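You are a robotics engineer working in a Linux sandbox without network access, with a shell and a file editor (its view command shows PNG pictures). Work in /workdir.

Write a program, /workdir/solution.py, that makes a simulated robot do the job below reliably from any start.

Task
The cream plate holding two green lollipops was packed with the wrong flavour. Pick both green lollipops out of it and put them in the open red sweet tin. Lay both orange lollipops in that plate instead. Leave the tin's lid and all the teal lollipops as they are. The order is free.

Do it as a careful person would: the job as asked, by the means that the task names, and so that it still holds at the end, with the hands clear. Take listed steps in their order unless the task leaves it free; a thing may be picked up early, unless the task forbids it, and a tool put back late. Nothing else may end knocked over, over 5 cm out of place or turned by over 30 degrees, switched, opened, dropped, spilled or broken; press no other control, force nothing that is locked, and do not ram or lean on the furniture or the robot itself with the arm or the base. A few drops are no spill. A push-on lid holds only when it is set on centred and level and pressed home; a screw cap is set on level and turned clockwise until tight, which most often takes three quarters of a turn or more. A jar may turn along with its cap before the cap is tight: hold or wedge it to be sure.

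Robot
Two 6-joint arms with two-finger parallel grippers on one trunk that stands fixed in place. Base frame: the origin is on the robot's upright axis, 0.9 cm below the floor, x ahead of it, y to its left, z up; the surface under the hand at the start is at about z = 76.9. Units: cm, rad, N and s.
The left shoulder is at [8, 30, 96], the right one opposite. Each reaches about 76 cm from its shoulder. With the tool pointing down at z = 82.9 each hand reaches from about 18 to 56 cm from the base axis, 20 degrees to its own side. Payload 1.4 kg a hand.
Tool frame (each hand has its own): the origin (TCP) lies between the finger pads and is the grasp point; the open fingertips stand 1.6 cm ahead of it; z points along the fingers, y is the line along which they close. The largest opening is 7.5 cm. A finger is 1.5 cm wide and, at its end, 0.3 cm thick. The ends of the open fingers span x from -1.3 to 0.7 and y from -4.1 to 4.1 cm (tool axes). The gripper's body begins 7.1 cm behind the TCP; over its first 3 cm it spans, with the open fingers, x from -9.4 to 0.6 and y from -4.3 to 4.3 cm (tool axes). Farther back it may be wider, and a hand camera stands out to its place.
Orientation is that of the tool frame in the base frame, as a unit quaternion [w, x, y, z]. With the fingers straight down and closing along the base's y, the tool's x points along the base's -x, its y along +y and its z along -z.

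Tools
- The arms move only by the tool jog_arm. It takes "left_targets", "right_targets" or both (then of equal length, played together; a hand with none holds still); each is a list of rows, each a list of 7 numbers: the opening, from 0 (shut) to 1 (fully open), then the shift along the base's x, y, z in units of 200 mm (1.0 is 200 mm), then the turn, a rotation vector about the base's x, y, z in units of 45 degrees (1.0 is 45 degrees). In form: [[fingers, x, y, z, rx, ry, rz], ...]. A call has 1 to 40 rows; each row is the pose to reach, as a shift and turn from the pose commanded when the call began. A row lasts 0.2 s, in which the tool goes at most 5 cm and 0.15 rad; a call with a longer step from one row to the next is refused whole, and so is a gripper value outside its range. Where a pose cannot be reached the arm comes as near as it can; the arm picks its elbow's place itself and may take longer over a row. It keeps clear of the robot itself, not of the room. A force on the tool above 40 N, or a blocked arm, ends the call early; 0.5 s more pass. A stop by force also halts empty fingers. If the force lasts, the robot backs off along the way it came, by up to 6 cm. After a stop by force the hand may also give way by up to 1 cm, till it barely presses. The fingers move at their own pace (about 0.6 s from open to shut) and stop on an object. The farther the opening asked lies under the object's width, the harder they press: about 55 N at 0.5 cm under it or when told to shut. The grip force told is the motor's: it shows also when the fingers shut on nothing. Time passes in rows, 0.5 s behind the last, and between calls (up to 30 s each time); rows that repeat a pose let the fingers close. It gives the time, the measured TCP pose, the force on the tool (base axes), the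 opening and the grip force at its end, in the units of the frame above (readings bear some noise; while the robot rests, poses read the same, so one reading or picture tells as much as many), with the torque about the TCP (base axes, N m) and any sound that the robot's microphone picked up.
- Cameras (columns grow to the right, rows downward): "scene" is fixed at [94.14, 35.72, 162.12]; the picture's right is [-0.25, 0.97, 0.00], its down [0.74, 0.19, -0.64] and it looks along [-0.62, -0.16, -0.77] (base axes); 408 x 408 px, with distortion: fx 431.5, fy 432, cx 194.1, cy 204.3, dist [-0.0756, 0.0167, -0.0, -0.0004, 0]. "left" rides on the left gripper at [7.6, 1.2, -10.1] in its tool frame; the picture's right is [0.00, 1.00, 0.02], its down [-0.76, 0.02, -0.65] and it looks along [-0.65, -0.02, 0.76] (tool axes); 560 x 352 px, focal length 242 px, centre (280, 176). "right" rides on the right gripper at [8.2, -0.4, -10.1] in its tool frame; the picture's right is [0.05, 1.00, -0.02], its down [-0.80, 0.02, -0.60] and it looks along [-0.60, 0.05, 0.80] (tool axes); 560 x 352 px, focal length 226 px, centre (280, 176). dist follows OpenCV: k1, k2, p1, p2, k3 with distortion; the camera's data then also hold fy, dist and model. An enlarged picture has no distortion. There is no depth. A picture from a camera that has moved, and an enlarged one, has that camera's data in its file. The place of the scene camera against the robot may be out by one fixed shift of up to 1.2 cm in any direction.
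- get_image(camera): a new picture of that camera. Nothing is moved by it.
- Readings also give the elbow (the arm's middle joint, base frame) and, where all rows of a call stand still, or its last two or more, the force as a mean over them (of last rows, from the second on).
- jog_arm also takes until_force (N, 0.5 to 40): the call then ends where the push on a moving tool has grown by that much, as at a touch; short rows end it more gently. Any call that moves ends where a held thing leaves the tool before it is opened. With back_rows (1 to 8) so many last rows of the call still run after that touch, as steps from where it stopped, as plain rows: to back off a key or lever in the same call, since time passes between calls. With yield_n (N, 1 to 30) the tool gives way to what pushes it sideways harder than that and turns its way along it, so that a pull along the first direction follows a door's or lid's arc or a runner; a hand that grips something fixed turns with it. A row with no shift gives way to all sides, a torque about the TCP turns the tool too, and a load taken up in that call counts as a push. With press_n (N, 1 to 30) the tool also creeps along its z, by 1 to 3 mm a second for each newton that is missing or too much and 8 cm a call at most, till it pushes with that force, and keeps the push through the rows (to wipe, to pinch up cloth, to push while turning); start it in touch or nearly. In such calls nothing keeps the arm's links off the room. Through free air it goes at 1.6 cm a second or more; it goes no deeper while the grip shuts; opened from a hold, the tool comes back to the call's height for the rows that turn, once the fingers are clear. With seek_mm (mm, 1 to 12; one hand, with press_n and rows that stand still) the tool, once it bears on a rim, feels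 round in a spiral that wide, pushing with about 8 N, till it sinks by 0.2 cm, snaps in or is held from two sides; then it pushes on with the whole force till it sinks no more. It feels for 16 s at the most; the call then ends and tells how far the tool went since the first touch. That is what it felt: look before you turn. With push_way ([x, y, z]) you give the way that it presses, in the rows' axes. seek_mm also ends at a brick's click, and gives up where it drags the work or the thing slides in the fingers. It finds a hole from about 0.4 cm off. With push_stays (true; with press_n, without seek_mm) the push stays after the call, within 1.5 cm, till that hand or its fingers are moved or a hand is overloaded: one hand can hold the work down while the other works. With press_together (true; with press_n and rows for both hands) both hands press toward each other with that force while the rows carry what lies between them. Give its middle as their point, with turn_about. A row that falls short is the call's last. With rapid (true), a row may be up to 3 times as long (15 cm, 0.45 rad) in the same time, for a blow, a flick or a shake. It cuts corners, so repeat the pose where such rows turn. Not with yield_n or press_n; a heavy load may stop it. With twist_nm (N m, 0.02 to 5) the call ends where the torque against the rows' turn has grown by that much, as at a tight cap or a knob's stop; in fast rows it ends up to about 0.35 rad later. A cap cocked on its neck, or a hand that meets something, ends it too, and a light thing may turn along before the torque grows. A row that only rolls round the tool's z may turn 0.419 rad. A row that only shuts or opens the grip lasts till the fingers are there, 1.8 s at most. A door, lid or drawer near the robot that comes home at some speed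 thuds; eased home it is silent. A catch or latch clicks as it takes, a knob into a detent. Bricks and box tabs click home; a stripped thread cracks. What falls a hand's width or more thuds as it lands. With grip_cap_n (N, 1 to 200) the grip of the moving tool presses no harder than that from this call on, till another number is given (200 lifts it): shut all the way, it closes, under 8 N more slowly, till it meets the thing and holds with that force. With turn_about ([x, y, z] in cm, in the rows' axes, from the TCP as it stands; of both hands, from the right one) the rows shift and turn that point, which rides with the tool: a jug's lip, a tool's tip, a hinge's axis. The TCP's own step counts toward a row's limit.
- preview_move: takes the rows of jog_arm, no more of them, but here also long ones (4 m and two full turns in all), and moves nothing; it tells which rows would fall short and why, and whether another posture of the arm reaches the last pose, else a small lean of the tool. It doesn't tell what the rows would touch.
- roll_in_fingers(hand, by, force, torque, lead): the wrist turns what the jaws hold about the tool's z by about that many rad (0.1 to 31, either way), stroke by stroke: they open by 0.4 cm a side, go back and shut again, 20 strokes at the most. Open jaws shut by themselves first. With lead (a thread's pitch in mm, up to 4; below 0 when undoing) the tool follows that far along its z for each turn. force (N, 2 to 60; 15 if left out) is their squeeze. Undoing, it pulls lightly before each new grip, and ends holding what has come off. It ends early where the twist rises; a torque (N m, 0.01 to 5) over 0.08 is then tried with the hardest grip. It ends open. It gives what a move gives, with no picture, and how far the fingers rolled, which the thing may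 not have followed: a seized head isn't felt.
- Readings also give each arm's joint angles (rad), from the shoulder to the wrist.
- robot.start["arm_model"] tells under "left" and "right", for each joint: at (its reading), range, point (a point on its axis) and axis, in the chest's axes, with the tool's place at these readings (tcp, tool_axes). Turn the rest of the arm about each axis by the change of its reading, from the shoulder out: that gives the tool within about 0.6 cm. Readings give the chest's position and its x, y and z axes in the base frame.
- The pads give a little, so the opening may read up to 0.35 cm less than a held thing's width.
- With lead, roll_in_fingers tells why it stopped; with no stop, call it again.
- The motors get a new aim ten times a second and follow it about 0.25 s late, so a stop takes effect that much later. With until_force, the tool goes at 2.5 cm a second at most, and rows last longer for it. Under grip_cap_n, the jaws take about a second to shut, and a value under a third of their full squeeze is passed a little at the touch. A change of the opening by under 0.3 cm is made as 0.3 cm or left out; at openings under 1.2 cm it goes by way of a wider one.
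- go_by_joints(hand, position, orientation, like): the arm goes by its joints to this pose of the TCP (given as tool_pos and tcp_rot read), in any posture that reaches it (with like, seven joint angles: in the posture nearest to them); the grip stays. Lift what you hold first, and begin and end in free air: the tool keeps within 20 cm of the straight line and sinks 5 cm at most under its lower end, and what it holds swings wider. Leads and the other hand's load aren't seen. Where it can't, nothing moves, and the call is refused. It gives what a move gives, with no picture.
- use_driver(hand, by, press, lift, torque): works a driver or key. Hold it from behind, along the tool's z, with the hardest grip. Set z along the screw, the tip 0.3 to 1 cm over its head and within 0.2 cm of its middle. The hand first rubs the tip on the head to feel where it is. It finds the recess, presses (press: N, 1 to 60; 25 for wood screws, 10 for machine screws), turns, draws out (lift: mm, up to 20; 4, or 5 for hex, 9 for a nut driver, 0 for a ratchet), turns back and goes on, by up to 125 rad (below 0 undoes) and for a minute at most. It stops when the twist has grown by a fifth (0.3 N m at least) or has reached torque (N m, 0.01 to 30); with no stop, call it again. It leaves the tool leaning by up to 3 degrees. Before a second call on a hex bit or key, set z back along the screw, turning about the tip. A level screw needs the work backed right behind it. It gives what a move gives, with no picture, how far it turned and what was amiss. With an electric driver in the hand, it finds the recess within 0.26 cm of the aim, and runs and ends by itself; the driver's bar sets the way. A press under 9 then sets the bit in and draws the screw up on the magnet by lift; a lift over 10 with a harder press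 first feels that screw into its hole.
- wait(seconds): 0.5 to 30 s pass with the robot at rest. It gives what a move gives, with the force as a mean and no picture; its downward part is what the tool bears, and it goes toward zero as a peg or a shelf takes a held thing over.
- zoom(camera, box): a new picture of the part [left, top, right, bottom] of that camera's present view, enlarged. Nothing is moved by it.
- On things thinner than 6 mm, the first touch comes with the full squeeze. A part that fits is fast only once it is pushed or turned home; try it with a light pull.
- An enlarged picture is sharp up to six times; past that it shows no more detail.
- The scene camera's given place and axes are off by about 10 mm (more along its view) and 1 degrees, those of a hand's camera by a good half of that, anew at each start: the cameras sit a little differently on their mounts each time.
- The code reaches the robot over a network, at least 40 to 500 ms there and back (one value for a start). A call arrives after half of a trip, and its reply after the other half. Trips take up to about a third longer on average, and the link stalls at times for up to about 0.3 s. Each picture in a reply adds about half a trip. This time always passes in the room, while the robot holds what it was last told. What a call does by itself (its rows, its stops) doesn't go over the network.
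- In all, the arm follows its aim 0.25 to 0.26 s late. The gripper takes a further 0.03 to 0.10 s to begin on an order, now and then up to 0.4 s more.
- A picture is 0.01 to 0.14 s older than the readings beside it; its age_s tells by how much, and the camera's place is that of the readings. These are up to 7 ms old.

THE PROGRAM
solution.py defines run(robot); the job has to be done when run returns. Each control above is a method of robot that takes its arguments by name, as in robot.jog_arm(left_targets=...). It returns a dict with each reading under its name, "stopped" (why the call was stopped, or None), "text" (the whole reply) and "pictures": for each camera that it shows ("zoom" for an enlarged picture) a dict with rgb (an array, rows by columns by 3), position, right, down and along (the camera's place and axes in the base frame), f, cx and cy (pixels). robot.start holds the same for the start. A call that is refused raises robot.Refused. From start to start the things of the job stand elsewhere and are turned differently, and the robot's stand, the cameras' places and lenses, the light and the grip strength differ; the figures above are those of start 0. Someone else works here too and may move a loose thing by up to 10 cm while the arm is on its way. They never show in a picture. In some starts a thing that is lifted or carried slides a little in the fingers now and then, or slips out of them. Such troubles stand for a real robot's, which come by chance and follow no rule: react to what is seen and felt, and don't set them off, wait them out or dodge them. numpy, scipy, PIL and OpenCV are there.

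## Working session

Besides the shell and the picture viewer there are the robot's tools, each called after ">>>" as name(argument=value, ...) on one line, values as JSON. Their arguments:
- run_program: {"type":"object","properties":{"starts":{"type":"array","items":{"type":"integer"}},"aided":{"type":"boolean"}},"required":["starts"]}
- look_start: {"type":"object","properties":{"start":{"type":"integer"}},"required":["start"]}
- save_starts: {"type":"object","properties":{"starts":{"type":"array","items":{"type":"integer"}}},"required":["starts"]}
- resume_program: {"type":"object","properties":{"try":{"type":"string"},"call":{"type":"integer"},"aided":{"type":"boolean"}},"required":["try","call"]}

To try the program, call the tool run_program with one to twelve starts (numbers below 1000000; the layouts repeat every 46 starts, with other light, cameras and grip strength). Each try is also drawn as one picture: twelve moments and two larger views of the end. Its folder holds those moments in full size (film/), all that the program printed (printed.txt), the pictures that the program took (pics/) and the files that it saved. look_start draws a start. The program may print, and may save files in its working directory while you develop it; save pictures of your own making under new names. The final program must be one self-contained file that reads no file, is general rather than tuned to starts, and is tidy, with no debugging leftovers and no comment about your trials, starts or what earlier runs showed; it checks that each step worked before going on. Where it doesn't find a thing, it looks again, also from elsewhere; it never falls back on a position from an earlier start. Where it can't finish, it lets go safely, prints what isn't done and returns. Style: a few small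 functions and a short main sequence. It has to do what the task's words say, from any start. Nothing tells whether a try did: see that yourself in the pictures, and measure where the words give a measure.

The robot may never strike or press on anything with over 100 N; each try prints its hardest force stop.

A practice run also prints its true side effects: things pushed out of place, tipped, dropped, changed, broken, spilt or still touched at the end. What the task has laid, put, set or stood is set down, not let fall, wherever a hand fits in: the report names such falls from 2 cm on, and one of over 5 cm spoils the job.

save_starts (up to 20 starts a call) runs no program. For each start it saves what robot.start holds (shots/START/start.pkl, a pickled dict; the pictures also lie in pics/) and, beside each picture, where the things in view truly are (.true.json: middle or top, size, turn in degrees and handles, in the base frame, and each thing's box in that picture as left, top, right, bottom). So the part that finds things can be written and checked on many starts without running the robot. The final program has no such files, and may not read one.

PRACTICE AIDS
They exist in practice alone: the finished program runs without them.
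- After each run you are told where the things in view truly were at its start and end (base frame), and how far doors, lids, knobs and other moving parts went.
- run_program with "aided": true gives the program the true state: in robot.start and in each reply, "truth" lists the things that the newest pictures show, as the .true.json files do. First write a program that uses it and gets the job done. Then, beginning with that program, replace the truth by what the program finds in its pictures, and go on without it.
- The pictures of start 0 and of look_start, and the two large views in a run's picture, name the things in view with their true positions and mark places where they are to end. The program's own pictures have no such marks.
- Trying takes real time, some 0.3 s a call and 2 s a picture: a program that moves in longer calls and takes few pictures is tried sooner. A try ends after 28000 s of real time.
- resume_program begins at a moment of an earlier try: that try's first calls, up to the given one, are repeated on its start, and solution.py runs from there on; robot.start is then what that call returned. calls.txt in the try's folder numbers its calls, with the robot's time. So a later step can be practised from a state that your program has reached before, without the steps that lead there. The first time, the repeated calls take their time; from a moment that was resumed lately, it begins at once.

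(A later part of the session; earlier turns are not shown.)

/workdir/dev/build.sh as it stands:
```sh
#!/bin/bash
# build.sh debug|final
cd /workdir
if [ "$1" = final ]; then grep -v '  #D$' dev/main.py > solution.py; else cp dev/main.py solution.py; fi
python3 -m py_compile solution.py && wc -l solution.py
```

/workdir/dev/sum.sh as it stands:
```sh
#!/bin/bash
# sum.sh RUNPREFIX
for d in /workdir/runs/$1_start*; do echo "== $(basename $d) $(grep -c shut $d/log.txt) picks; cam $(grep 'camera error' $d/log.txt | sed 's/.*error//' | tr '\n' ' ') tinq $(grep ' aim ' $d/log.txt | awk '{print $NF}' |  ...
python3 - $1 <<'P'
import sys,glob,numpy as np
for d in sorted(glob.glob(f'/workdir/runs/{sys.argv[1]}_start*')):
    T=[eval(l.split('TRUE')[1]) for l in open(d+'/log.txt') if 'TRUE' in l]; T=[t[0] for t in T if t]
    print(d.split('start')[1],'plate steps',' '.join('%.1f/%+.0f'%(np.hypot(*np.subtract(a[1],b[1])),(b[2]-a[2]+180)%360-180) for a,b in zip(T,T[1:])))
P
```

>>> run_program(starts=[223,234,235,236,237,238,239,240,241,242], aided=true)

```text
start 223: the program ran to its end; ended at 478 s after 353 calls; force stops 0; side effects: none; picture: runs/045_start223/film.png
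truly, at the start (base frame, cm): lollipop middle [50.4, 26.1, 77.2], turned 5.0 degrees; tin top [45.1, 46.4, 76.7], turned -93.0 degrees; lollipop middle [50.3, 20.4, 77.4], turned -6.0 degrees; lollipop middle [38.9, -2.2, 76.7], turned -86.0 degrees; plate middle [49.7, 23.3, 78.0], turned -91.0 degrees; lollipop middle [46.4, -12.9, 76.7], turned -88.0 degrees; lollipop gift pack middle [34.2, -62.4, 82.3], turned -13.0 degrees; lollipop gift pack middle [34.2, -62.3, 78.3], turned 177.0 degrees; lollipop middle [45.3, 47.7, 80.3], turned 137.0 degrees; sweet tin middle [45.1, 46.4, 80.3], turned -93.0 degrees; lollipop middle [45.3, 44.9, 79.5], turned -138.0 degrees; lollipop middle [44.9, 47.1, 78.7], turned 157.0 degrees; lollipop middle [44.9, 45.5, 77.9], turned -158.0 degrees; lollipop gift pack middle [61.3, -61.2, 90.3], turned 2.0 degrees; lollipop gift pack middle [61.3, -61.5, 86.3], turned -173.0 degrees; lollipop gift pack middle [60.5, -61.6, 82.3], turned 167.0 degrees
truly, at the end (base frame, cm): lollipop middle [44.3, 46.7, 81.1], turned 158.0 degrees; lollipop middle [44.8, 46.7, 81.9], turned 158.0 degrees; lollipop middle [51.4, 25.2, 77.2], turned -23.0 degrees; plate middle [49.8, 23.3, 78.0], turned -91.0 degrees; lollipop middle [49.1, 21.0, 77.3], turned 6.0 degrees; lollipop gift pack middle [34.1, -63.1, 90.3], turned -8.0 degrees; sweet tin middle [45.1, 46.4, 80.3], turned -93.0 degrees; lollipop middle [45.2, 47.6, 80.3], turned 137.0 degrees; lollipop gift pack middle [34.1, -62.8, 86.3], turned 177.0 degrees; lollipop middle [45.3, 44.8, 79.5], turned -138.0 degrees; lollipop middle [44.9, 45.5, 77.9], turned -158.0 degrees; lollipop gift pack middle [34.2, -62.4, 82.3], turned -13.0 degrees; lollipop gift pack middle [34.2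, -62.3, 78.3], turned 177.0 degrees; lollipop gift pack middle [61.4, -59.8, 98.3], turned 7.0 degrees
Done.
t 474.1

start 234: the program ran to its end; ended at 382 s after 343 calls; force stops 0; side effects: none; picture: runs/045_start234/film.png
truly, at the start (base frame, cm): lollipop middle [41.7, 5.8, 76.3], turned 86.0 degrees; tin top [42.4, 27.7, 75.7], turned -83.0 degrees; lollipop middle [47.0, 5.5, 76.3], turned 87.0 degrees; lollipop middle [47.6, -29.7, 75.7], turned 6.0 degrees; plate middle [44.3, 4.1, 77.0], turned -3.0 degrees; lollipop middle [61.5, -16.4, 75.7], turned 44.0 degrees; sweet tin middle [42.4, 27.7, 79.3], turned -83.0 degrees; lollipop middle [42.4, 29.0, 79.3], turned 147.0 degrees; lollipop middle [42.9, 26.3, 78.5], turned -128.0 degrees; lollipop middle [42.1, 28.4, 77.7], turned 167.0 degrees; lollipop middle [42.4, 26.8, 76.9], turned -148.0 degrees; lollipop middle [42.1, 27.7, 76.1], turned -173.0 degrees
truly, at the end (base frame, cm): lollipop middle [41.9, 27.8, 80.9], turned -162.0 degrees; lollipop middle [41.2, 27.7, 80.1], turned -162.0 degrees; lollipop middle [43.0, 2.4, 76.3], turned 131.0 degrees; plate middle [45.9, 3.7, 77.0], turned -9.0 degrees; lollipop middle [46.5, 4.8, 76.3], turned 144.0 degrees; lollipop gift pack middle [40.2, -59.5, 89.2], turned 13.0 degrees; sweet tin middle [42.4, 27.7, 79.3], turned -84.0 degrees; lollipop middle [42.7, 28.8, 79.3], turned 147.0 degrees; lollipop middle [43.1, 26.1, 78.5], turned -128.0 degrees; lollipop middle [42.2, 28.3, 77.7], turned 167.0 degrees; lollipop gift pack middle [40.6, -59.1, 85.2], turned -161.0 degrees; lollipop gift pack middle [40.7, -58.7, 81.3], turned 9.0 degrees; lollipop gift pack middle [40.9, -58.6, 77.3], turned -161.0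 degrees; lid middle [56.7, 41.2, 77.5], turned -91.0 degrees
Done.
t 379.6

start 235: the program ran to its end; ended at 455 s after 326 calls; force stops 0; side effects: none; picture: runs/045_start235/film.png
truly, at the start (base frame, cm): lollipop middle [43.8, -11.7, 76.1], turned 16.0 degrees; tin top [42.4, 6.7, 75.4], turned -88.0 degrees; lollipop middle [45.2, -16.7, 76.1], turned 17.0 degrees; lollipop middle [40.0, -36.4, 75.4], turned 81.0 degrees; plate middle [43.1, -14.6, 76.7], turned -74.0 degrees; lollipop middle [62.9, -33.5, 75.4], turned -20.0 degrees; lollipop middle [42.4, 8.0, 79.0], turned 142.0 degrees; sweet tin middle [42.4, 6.7, 79.0], turned -88.0 degrees; lollipop middle [42.6, 5.2, 78.2], turned -133.0 degrees; lollipop middle [42.1, 7.4, 77.4], turned 162.0 degrees; lollipop middle [42.2, 5.8, 76.6], turned -153.0 degrees; lollipop gift pack middle [37.8, -66.2, 89.0], turned 10.0 degrees; lollipop middle [42.0, 6.6, 75.8], turned -178.0 degrees; lollipop gift pack middle [37.8, -65.9, 85.0], turned -165.0 degrees; lollipop gift pack middle [37.7, -65.5, 81.0], turned 5.0 degrees; lollipop gift pack middle [37.6, -65.4, 77.0], turned -165.0 degrees
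truly, at the end (base frame, cm): lollipop middle [42.1, 6.2, 80.6], turned -169.0 degrees; lollipop middle [42.1, 6.1, 79.8], turned -169.0 degrees; lollipop middle [42.7, -16.9, 76.1], turned -5.0 degrees; plate middle [42.8, -13.8, 76.7], turned -70.0 degrees; lollipop middle [44.6, -12.8, 76.0], turned -39.0 degrees; lollipop gift pack middle [37.8, -66.2, 89.0], turned 10.0 degrees; lollipop gift pack middle [37.8, -65.9, 85.0], turned -165.0 degrees; lollipop gift pack middle [37.7, -65.5, 81.0], turned 5.0 degrees; lollipop gift pack middle [37.6, -65.4, 77.0], turned -165.0 degrees; lollipop middle [42.6, 8.0, 79.0], turned 141.0 degrees; sweet tin middle [42.4, 6.7, 79.0], turned -88.0 degrees; lollipop middle [42.7, 5.3, 78.2], turned -133.0 degrees; lollipop middle [42.2, 5.8, 76.6], turned -153.0 degrees
Done.
t 450.3

start 236: the program ran to its end; ended at 370 s after 332 calls; force stops 0; side effects: none; picture: runs/045_start236/film.png
truly, at the start (base frame, cm): lollipop middle [47.7, -7.4, 76.2], turned 0.0 degrees; tin top [44.6, 12.7, 75.6], turned -86.0 degrees; lollipop middle [47.6, -12.6, 76.2], turned 1.0 degrees; lollipop middle [42.8, -38.1, 75.6], turned -111.0 degrees; plate middle [46.1, -10.0, 76.9], turned -90.0 degrees; lollipop middle [50.9, -31.1, 75.6], turned -84.0 degrees; lollipop middle [44.6, 14.0, 79.2], turned 144.0 degrees; sweet tin middle [44.6, 12.7, 79.2], turned -86.0 degrees; lollipop middle [44.9, 11.3, 78.4], turned -131.0 degrees; lollipop middle [44.3, 13.4, 77.6], turned 164.0 degrees; lollipop middle [44.5, 11.8, 76.8], turned -151.0 degrees; lollipop middle [44.2, 12.7, 76.0], turned -176.0 degrees; lollipop gift pack middle [38.2, -66.0, 89.2], turned -24.0 degrees; lid middle [63.1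, 16.5, 77.4], turned -28.0 degrees; lollipop gift pack middle [38.6, -65.7, 85.2], turned 161.0 degrees; lollipop gift pack middle [38.9, -65.3, 81.2], turned -29.0 degrees
truly, at the end (base frame, cm): lollipop middle [44.6, 11.9, 80.8], turned -154.0 degrees; lollipop middle [43.9, 12.8, 80.0], turned -174.0 degrees; lollipop middle [48.5, -11.0, 76.1], turned -84.0 degrees; plate middle [46.2, -10.2, 76.9], turned -91.0 degrees; lollipop middle [43.4, -10.5, 76.3], turned 90.0 degrees; lollipop gift pack middle [38.2, -66.0, 89.2], turned -24.0 degrees; lollipop gift pack middle [38.6, -65.7, 85.2], turned 161.0 degrees; lollipop gift pack middle [38.9, -65.3, 81.2], turned -29.0 degrees; lollipop middle [44.7, 14.1, 79.2], turned 144.0 degrees; sweet tin middle [44.6, 12.7, 79.2], turned -86.0 degrees; lollipop middle [45.0, 11.4, 78.4], turned -131.0 degrees; lollipop middle [44.3, 13.4, 77.6], turned 164.0 degrees; lollipop middle [44.5, 11.9, 76.8], turned -151.0 degrees; lollipop middle [44.2, 12.7, 76.0], turned -176.0 degrees; lollipop gift pack middle [39.1, -65.2, 77.2], turned 161.0 degrees
Done.
t 367.6

start 237: the program ran to its end; ended at 619 s after 450 calls; force stops 0; side effects: none; picture: runs/045_start237/film.png
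truly, at the start (base frame, cm): lollipop middle [53.6, -4.7, 77.2], turned -13.0 degrees; tin top [52.1, 15.3, 76.6], turned -91.0 degrees; lollipop middle [52.5, -9.8, 77.3], turned -8.0 degrees; lollipop middle [55.9, -25.6, 76.6], turned 125.0 degrees; plate middle [51.6, -6.9, 77.9], turned -103.0 degrees; lollipop middle [67.4, -32.7, 76.6], turned -84.0 degrees; sweet tin middle [52.1, 15.3, 80.2], turned -91.0 degrees; lollipop middle [52.2, 16.6, 80.2], turned 139.0 degrees; lollipop middle [52.3, 13.8, 79.4], turned -136.0 degrees; lollipop middle [51.9, 16.0, 78.6], turned 159.0 degrees
truly, at the end (base frame, cm): lollipop middle [51.9, 15.2, 81.7], turned -170.0 degrees; lollipop middle [51.5, 15.4, 80.9], turned 180.0 degrees; lollipop middle [48.8, -7.8, 77.2], turned 94.0 degrees; plate middle [51.9, -7.8, 77.9], turned -107.0 degrees; lollipop middle [54.1, -8.9, 77.0], turned -95.0 degrees; sweet tin middle [52.1, 15.3, 80.2], turned -91.0 degrees; lollipop middle [52.3, 16.6, 80.1], turned 139.0 degrees; lollipop gift pack middle [42.4, -71.7, 90.2], turned -58.0 degrees; lollipop middle [52.4, 13.9, 79.3], turned -136.0 degrees; lollipop middle [51.9, 16.0, 78.5], turned 159.0 degrees; lollipop middle [51.9, 14.4, 77.7], turned -156.0 degrees; lollipop gift pack middle [42.6, -71.5, 86.2], turned 127.0 degrees; lollipop middle [51.7, 15.3, 77.0], turned 179.0 degrees; lollipop gift pack middle [43.0, -71.3, 82.2], turned -63.0 degrees
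Done.
t 615.5

start 238: the program ran to its end; ended at 245 s after 228 calls; force stops 0; side effects: none; picture: runs/045_start238/film.png
truly, at the start (base frame, cm): lollipop middle [53.0, -15.9, 77.9], turned 180.0 degrees; lollipop middle [53.0, -10.7, 77.9], turned -179.0 degrees; lollipop middle [39.6, -38.2, 77.3], turned -97.0 degrees; plate middle [54.5, -13.3, 78.6], turned 90.0 degrees; lollipop middle [49.0, -32.2, 77.3], turned -110.0 degrees; lollipop middle [45.7, 11.6, 80.9], turned 140.0 degrees; sweet tin middle [45.5, 10.3, 80.9], turned -90.0 degrees; lollipop middle [45.8, 8.8, 80.1], turned -135.0 degrees; lid middle [61.4, 20.1, 79.1], turned -57.0 degrees; lollipop gift pack middle [37.4, -65.7, 82.9], turned 24.0 degrees; lollipop gift pack middle [37.8, -66.3, 90.9], turned 29.0 degrees; lollipop gift pack middle [37.6, -66.1, 86.9], turned -146.0 degrees; lollipop gift pack middle [37.3, -65.7, 78.9], turned -146.0 degrees; lollipop gift pack middle [67.3, -60.6, 90.9], turned 5.0 degrees; lollipop gift pack middle [67.3, -59.7, 94.9], turned 178.0 degrees; lollipop gift pack middle [66.5, -61.0, 82.9], turned 170.0 degrees
truly, at the end (base frame, cm): lollipop middle [45.1, 10.0, 81.7], turned -168.0 degrees; lollipop middle [45.2, 9.8, 82.5], turned -159.0 degrees; lollipop middle [51.7, -11.3, 77.8], turned 87.0 degrees; plate middle [54.5, -12.3, 78.6], turned 84.0 degrees; lollipop middle [56.6, -13.2, 77.8], turned -89.0 degrees; lollipop gift pack middle [37.8, -66.3, 90.9], turned 29.0 degrees; lollipop gift pack middle [37.6, -66.1, 86.9], turned -146.0 degrees; lollipop gift pack middle [37.4, -65.7, 82.9], turned 24.0 degrees; lollipop gift pack middle [37.3, -65.7, 78.9], turned -146.0 degrees; sweet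 tin middle [45.5, 10.3, 80.9], turned -90.0 degrees; lollipop middle [45.6, 11.6, 80.9], turned 140.0 degrees; lollipop middle [45.8, 8.8, 80.1], turned -135.0 degrees
Done.
t 242.3

start 239: the program ran to its end; ended at 494 s after 316 calls; force stops 0; side effects: none; picture: runs/045_start239/film.png
truly, at the start (base frame, cm): lollipop middle [48.5, 2.9, 77.5], turned -26.0 degrees; tin top [42.8, 22.5, 76.8], turned -90.0 degrees; lollipop middle [47.5, -2.0, 77.4], turned -9.0 degrees; lollipop middle [35.4, -22.1, 76.8], turned 153.0 degrees; plate middle [46.5, 0.9, 78.1], turned -100.0 degrees; lollipop middle [49.1, -22.7, 76.8], turned -77.0 degrees; lollipop middle [42.9, 23.8, 80.4], turned 140.0 degrees; sweet tin middle [42.8, 22.5, 80.4], turned -90.0 degrees; lollipop middle [43.0, 21.0, 79.6], turned -135.0 degrees; lollipop middle [42.5, 23.2, 78.8], turned 160.0 degrees; lollipop middle [42.6, 21.6, 78.0], turned -155.0 degrees; lollipop middle [42.4, 22.5, 77.2], turned -180.0 degrees; lid middle [67.5, 25.8, 78.6], turned -138.0 degrees
truly, at the end (base frame, cm): lollipop middle [42.6, 22.7, 82.0], turned 157.0 degrees; lollipop middle [42.5, 22.8, 81.2], turned 156.0 degrees; lollipop middle [45.2, 3.2, 77.5], turned -178.0 degrees; plate middle [46.8, 1.0, 78.1], turned -98.0 degrees; lollipop middle [44.2, -1.1, 77.5], turned 139.0 degrees; lollipop gift pack middle [35.2, -57.0, 90.4], turned -37.0 degrees; lollipop gift pack middle [35.4, -56.8, 86.4], turned 148.0 degrees; lollipop gift pack middle [35.6, -56.4, 82.4], turned -42.0 degrees; sweet tin middle [42.8, 22.5, 80.4], turned -90.0 degrees; lollipop middle [42.9, 23.8, 80.4], turned 141.0 degrees; lollipop gift pack middle [35.6, -56.4, 78.4], turned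 148.0 degrees; lollipop middle [43.0, 21.0, 79.6], turned -134.0 degrees; lollipop middle [42.5, 23.2, 78.8], turned 161.0 degrees; lollipop middle [42.6, 21.6, 78.0], turned -154.0 degrees; lollipop middle [42.4, 22.5, 77.2], turned -180.0 degrees
Done.
t 489.5

start 240: the program ran to its end; ended at 383 s after 363 calls; force stops 0; side effects: none; picture: runs/045_start240/film.png
truly, at the start (base frame, cm): lollipop middle [49.0, -10.1, 78.0], turned 2.0 degrees; tin top [46.1, 9.2, 77.3], turned -85.0 degrees; lollipop middle [49.2, -15.3, 78.0], turned 8.0 degrees; lollipop middle [44.7, -40.8, 77.3], turned -40.0 degrees; plate middle [47.6, -12.8, 78.6], turned -88.0 degrees; lollipop middle [62.3, -28.8, 77.3], turned -165.0 degrees; lollipop middle [46.1, 10.5, 80.9], turned 145.0 degrees; sweet tin middle [46.1, 9.2, 80.9], turned -85.0 degrees; lollipop middle [46.4, 7.8, 80.1], turned -130.0 degrees; lollipop middle [45.8, 9.9, 79.3], turned 165.0 degrees; lid middle [65.8, 15.8, 79.1], turned -102.0 degrees; lollipop gift pack middle [43.2, -66.5, 82.9], turned 42.0 degrees; lollipop gift pack middle [43.8, -67.0, 90.9], turned 47.0 degrees; lollipop gift pack middle [43.5, -66.8, 86.9], turned -128.0 degrees; lollipop gift pack middle [43.2, -66.5, 78.9], turned -128.0 degrees
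truly, at the end (base frame, cm): lollipop middle [45.7, 9.0, 82.5], turned -160.0 degrees; lollipop middle [45.8, 8.8, 81.7], turned -149.0 degrees; lollipop middle [47.6, -15.5, 77.9], turned -1.0 degrees; plate middle [47.5, -11.9, 78.6], turned -85.0 degrees; lollipop middle [48.1, -10.0, 77.8], turned 147.0 degrees; lollipop gift pack middle [43.8, -67.0, 90.9], turned 47.0 degrees; lollipop gift pack middle [43.5, -66.8, 86.9], turned -128.0 degrees; lollipop gift pack middle [43.2, -66.5, 82.9], turned 42.0 degrees; sweet tin middle [46.1, 9.2, 80.9], turned -85.0 degrees; lollipop middle [46.3, 10.8, 80.9], turned 145.0 degrees; lollipop middle [45.9, 10.0, 79.3], turned 165.0 degrees; lollipop gift pack middle [43.2, -66.5, 78.9], turned -128.0 degrees
Done.
t 380.2

start 241: the program ran to its end; ended at 280 s after 234 calls; force stops 0; side effects: none; picture: runs/045_start241/film.png
truly, at the start (base frame, cm): lollipop middle [55.5, -13.8, 77.1], turned -101.0 degrees; tin top [43.8, 7.1, 76.6], turned -94.0 degrees; lollipop middle [50.4, -14.2, 77.2], turned -98.0 degrees; lollipop middle [35.7, -28.8, 76.6], turned 172.0 degrees; plate middle [53.2, -13.1, 77.9], turned 171.0 degrees; lollipop middle [51.7, -33.5, 76.6], turned -33.0 degrees; lollipop middle [44.0, 8.4, 80.2], turned 136.0 degrees; sweet tin middle [43.8, 7.1, 80.2], turned -94.0 degrees; lollipop middle [43.9, 5.6, 79.4], turned -139.0 degrees; lollipop middle [43.6, 7.8, 78.6], turned 156.0 degrees; lollipop middle [43.5, 6.2, 77.8], turned -159.0 degrees
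truly, at the end (base frame, cm): lollipop middle [43.0, 6.8, 81.7], turned 179.0 degrees; lollipop middle [43.4, 7.3, 80.9], turned 172.0 degrees; lollipop middle [56.4, -13.3, 77.2], turned -84.0 degrees; plate middle [52.9, -13.1, 77.9], turned 169.0 degrees; lollipop middle [50.8, -12.4, 77.0], turned 90.0 degrees; lollipop gift pack middle [30.1, -73.3, 90.2], turned -12.0 degrees; lollipop gift pack middle [30.1, -73.0, 86.2], turned 173.0 degrees; sweet tin middle [43.8, 7.1, 80.2], turned -94.0 degrees; lollipop middle [44.1, 8.4, 80.1], turned 136.0 degrees; lollipop gift pack middle [30.2, -72.6, 82.2], turned -17.0 degrees; lollipop gift pack middle [30.2, -72.6, 78.2], turned 173.0 degrees
Done.
t 276.4

start 242: the program ran to its end; ended at 345 s after 328 calls; force stops 0; side effects: none; picture: runs/045_start242/film.png
truly, at the start (base frame, cm): lollipop middle [57.0, 6.8, 77.3], turned -97.0 degrees; tin top [42.8, 29.6, 76.7], turned -90.0 degrees; lollipop middle [51.6, 7.0, 77.3], turned -89.0 degrees; lollipop middle [35.6, -15.6, 76.7], turned 64.0 degrees; plate middle [54.3, 8.1, 78.0], turned -174.0 degrees; lollipop middle [57.3, -21.4, 76.7], turned -70.0 degrees; lollipop gift pack middle [35.1, -60.3, 82.3], turned -67.0 degrees; lollipop gift pack middle [35.1, -60.2, 78.3], turned 123.0 degrees; sweet tin middle [42.8, 29.6, 80.3], turned -90.0 degrees; lollipop middle [42.9, 30.9, 80.3], turned 140.0 degrees; lollipop middle [43.0, 28.2, 79.5], turned -135.0 degrees; lollipop middle [42.6, 30.3, 78.7], turned 160.0 degrees; lollipop middle [42.6, 28.7, 77.9], turned -155.0 degrees; lollipop gift pack middle [64.4, -62.8, 90.3], turned 5.0 degrees; lollipop gift pack middle [64.4, -61.9, 94.3], turned 178.0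 degrees; lollipop gift pack middle [63.6, -63.2, 82.3], turned 170.0 degrees
truly, at the end (base frame, cm): lollipop middle [42.4, 29.4, 81.9], turned -180.0 degrees; lollipop middle [42.7, 29.2, 81.1], turned -176.0 degrees; lollipop middle [52.5, 9.7, 77.4], turned 66.0 degrees; plate middle [55.3, 7.9, 78.0], turned -170.0 degrees; lollipop middle [57.0, 5.9, 77.2], turned -120.0 degrees; lollipop gift pack middle [34.4, -60.7, 90.3], turned -62.0 degrees; sweet tin middle [42.8, 29.6, 80.3], turned -90.0 degrees; lollipop middle [42.9, 30.9, 80.3], turned 140.0 degrees; lollipop gift pack middle [34.7, -60.5, 86.3], turned 123.0 degrees; lollipop middle [43.0, 28.2, 79.5], turned -135.0 degrees; lollipop gift pack middle [35.1, -60.3, 82.3], turned -67.0 degrees; lollipop gift pack middle [35.1, -60.2, 78.3], turned 123.0 degrees
Done.
t 342.1
```

```bash
cd /workdir && dev/sum.sh 045 | grep -v "plate steps" | sed -E "s/; cam.*pale/ pale/; s/STOPPED.*left the tool.*/LEFT TOOL/; s/\| true-head.*//" | cut -c1-110 | tr '\n' ';' | sed 's/  */ /g; s/==/\n==/g'; echo; grep -h PLATE runs/045*/log.txt | sed 's/ yaw.*//' | tr '\n' ';' | sed 's/  */ /g'
dev/build.sh final; grep -nE "dbg|sys\b|truth|#D" solution.py; awk 'length>120' solution.py; grep -n "#" solution.py | cut -c1-140
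```

```text
== 045_start223 7 picks pale 0.90 [ 1.19 -0.51 4.8 ] [ 1.58 -0.44 6. ] ; 146 lifted 0.0 ; 146 MISS 1;
== 045_start234 8 picks pale 0.96 [0.94 0.66 5. ] [0.84 0.66 4.8 ] ; 108 LEFT TOOL; 108 lifted 0.0 ; 108 MISS 1; 243 LEFT TOOL; 243 lifted 0.0 ; 243 MISS 1; 277 LEFT TOOL; 277 lifted 0.0 ; 277 MISS 2; 310 LEFT TOOL; 315 MISS 3;
== 045_start235 6 picks pale 0.98 [1.91 0.01 4.7 ] [ 1.91 -0.09 5.6 ] ;
== 045_start236 6 picks pale 0.84 [1.64 0.42 4.9 ] [1.93 0.24 5.6 ] ;
== 045_start237 6 picks pale 0.84 [1.45 0.1 5. ] [1.92 0.27 5.6 ] ; 368 MISS 1; 410 MISS 2; 544 MISS 1;
== 045_start238 4 picks pale 0.76 [1.7 0.15 5.3 ] [1.81 0.27 5.7 ] ;
== 045_start239 6 picks pale 0.89 [ 1.66 -0.57 4.9 ] [ 1.78 -0.64 5.7 ] ;
== 045_start240 7 picks pale 0.98 [1.54 0.61 4.9 ] [1.52 0.54 5.8 ] ; 272 LEFT TOOL; 272 lifted 0.0 ; 272 MISS 1;
== 045_start241 4 picks pale 0.94 [1.82 0.26 6.2 ] [ 1.35 -0.16 6.4 ] ;
== 045_start242 6 picks pale 0.86 [ 1.75 -0.3 5.1 ] [ 1.75 -0.2 5.8 ] ; 271 LEFT TOOL; 275 MISS 1;
 385 PLATE None q 1.07; 445 PLATE None q 1.17; 197 PLATE [0.06 3.25 0.64] q 1.26; 353 PLATE None q 1.15; 352 PLATE [0.47 0.27 0.21] q 1.24; 417 PLATE None q 0.97; 288 PLATE None q 0.99; 342 PLATE None q 0.98; 452 PLATE [-0.24 1.55 0.44] q 1.45; 585 PLATE None q 1.19; 166 PLATE None q 1.01; 216 PLATE [ 0.44 -0.8 0.05] q 1.30; 381 PLATE [-0.93 -1.4 0.1 ] q 1.29; 455 PLATE [-0.24 -0.27 0.41] q 1.52; 303 PLATE [ 0.64 -0.05 0.57] q 1.29; 356 PLATE [ 0.01 -0.2 0.87] q 1.42; 196 PLATE [0.79 1.62 0.28] q 1.26; 252 PLATE [1.15 0.61 0.84] q 1.45; 224 PLATE None q 1.18; 318 PLATE [ 0.45 -0.24 0.6 ] q 1.49;978 solution.py
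13:# The robot. Points on the hand are in the tool frame.
23:# Balls (x, y, z, radius) that cover the camera, the gripper's body and the fingers.
29:# The things. Places on a lollipop are counted from its middle toward the end of its stick.
35:# First and last hue in degrees, and the saturations between which a pixel comes to count.
41:# ---------------------------------------------------------------- geometry
114:# ---------------------------------------------------------------- seeing
154:    saturation *= 1 + 0.3 * ramp(value, 0.9, 1)  # overexposure pales a colour
343:# ---------------------------------------------------------------- moving
466:# ---------------------------------------------------------------- planning
471:# Fingers that lean far sideways get the stick by their very ends, and may squeeze it out.
473:# The cost of setting a lollipop down under another lean than it was taken with, which leaves it aslant.
500:    blind = in_tin & (LEANS[:, 0] == 0)  # without the half turn the wrapper hides the tin from the camera
567:    if apart(pose, world.plate) < PLATE_RADIUS:  # the plate comes along, and has to stay near its place
628:# ---------------------------------------------------------------- surveying
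738:# ---------------------------------------------------------------- carrying
785:    offset = at_height(1.1 * R[2, 1] * R[:, 1], low_finger)  # the lower finger has to sweep the stick in
```

```bash
cd /workdir && awk '$1>=225 && $1<=330' runs/045_start234/log.txt | grep -vE "TRUE|seen" | sed -E 's/([-0-9.]+\/[-0-9.]+\/[-0-9.]+ ?)+//; s/WORLD.* g /WORLD g /' | cut -c1-150; echo; awk '$1>=240 && $1<=290' runs/045_start242/log.txt | grep -vE "TRUE|seen" | sed -E 's/([-0-9.]+\/[-0-9.]+\/[-0-9.]+ ?)+//; s/WORLD.* g /WORLD g /' | cut -c1-150; cat dev/picks.py | head -30
```

```text
  238   touch q 1.27 [-0.4   0.06 -0.58] 
  242   shut [ 1.14 -0.54  0.7 ] F 3.8 
  243 STOPPED ['stopped in row 3 (right hand): the held thing left the tool; the commanded pose is now the measured one']
  243   lifted 0.0 | true-head [-0.38 -0.37 -3.35] yaw 45.0 tilt 0
  243 MISS 1
  250 WORLD g [] o [(61.9, -14.9, 75.9, 46), (44.2, 3.9, 75.8, 130)] free 46
  250 plan orange [ 61.87 -14.89  75.93   0.81] ('right', 58, 'plate') [ 0. 30.  0.] cost 2.8
  256 plan orange [ 62.22 -16.21  76.33   0.83] ('right', 71, 'plate') [ 0. 35.  0.] cost 3.1
  272   touch q 1.17 [-0.21  0.08 -0.8 ] 
  275   shut [ 0.33 -0.5   0.77] F 3.3 
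  277 STOPPED ['stopped in row 3 (right hand): the held thing left the tool; the commanded pose is now the measured one']
  277   lifted 0.0 | true-head [-0.95 -0.54 -2.88] yaw 45.0 tilt 0
  277 MISS 2
  283 WORLD g [] o [(60.9, -16.1, 76.0, 47), (44.2, 3.2, 75.9, 130)] free 47
  283 plan orange [ 60.87 -16.15  76.04   0.82] ('right', 30, 'plate') [  0.  18. -20.] cost 3.2
  303   touch q 1.43 [-0.49  0.08 -0.52] 
  306   shut [ 0.54 -0.46  0.52] F 4.2 
  308   lifted 0.16 | true-head [-0.61 -0.36 -1.01] yaw 45.0 tilt 5
  310 STOPPED ['stopped in row 4 (right hand): the held thing left the tool; the commanded pose is now the measured one']
  315 MISS 3
  324 WORLD g [] o [(61.2, -17.4, 76.1, 62), (44.3, 2.8, 75.9, 130)] free 47
  324 plan orange [ 61.18 -17.39  76.05   1.08] ('right', 17, 'plate') [  0.  10. -20.] cost 3.2

  247 WORLD g [] o [(51.9, 9.4, 77.0, 67), (57.0, -21.9, 77.0, 291)] free 49
  247 plan orange [ 57.01 -21.9   77.02   5.07] ('right', 8, 'plate') [ 0.  0. 20.] cost 1.5
  264   touch q 1.42 [-0.1  -0.12 -0.42] 
  267   shut [0.15 0.71 0.43] F 5.0 
  269   lifted 0.16 | true-head [-0.06  0.07 -0.05] yaw -70.0 tilt 4
  271 STOPPED ['stopped in row 4 (right hand): the held thing left the tool; the commanded pose is now the measured one']
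  275 MISS 1
  284 WORLD g [] o [(57.6, -22.5, 76.6, 275), (52.1, 9.6, 76.6, 67)] free 49
  284 plan orange [ 57.57 -22.5   76.56   4.81] ('right', 135, 'plate') [180.  18. -10.] cost 1.8
import re,glob,sys,collections
T=collections.defaultdict(lambda:[0,0]); rows=[]
for pat in sys.argv[1:]:
  for f in sorted(glob.glob(f'/workdir/runs/{pat}_*/log.txt')):
    lean=None
    for l in open(f):
        m=re.search(r"plan \w+ .*\('(\w+)', \d+, '\w+'\) \[(.*?)\]",l)
        if m: lean=[float(x) for x in m[2].split()]
        if ' shut ' in l: shut=l
        m=re.search(r'lifted ([\d.]+)',l)
        if m:
            ok=float(m[1])>0.06; k=abs(lean[2]); T[k][0]+=1; T[k][1]+=not ok
            if not ok or k>=30: rows.append((f.split('/')[-2],l.split()[0],lean,'ok' if ok else 'MISS',shut[8:42]))
for r in rows: print(*r)
for k in sorted(T): print('side',k,'n',T[k][0],'miss',T[k][1])
```

```bash
cd /workdir && cp solution.py dev/final_046.py && cp dev/main.py dev/main_v10.py && grep -c dbg solution.py
```

```text
0
```

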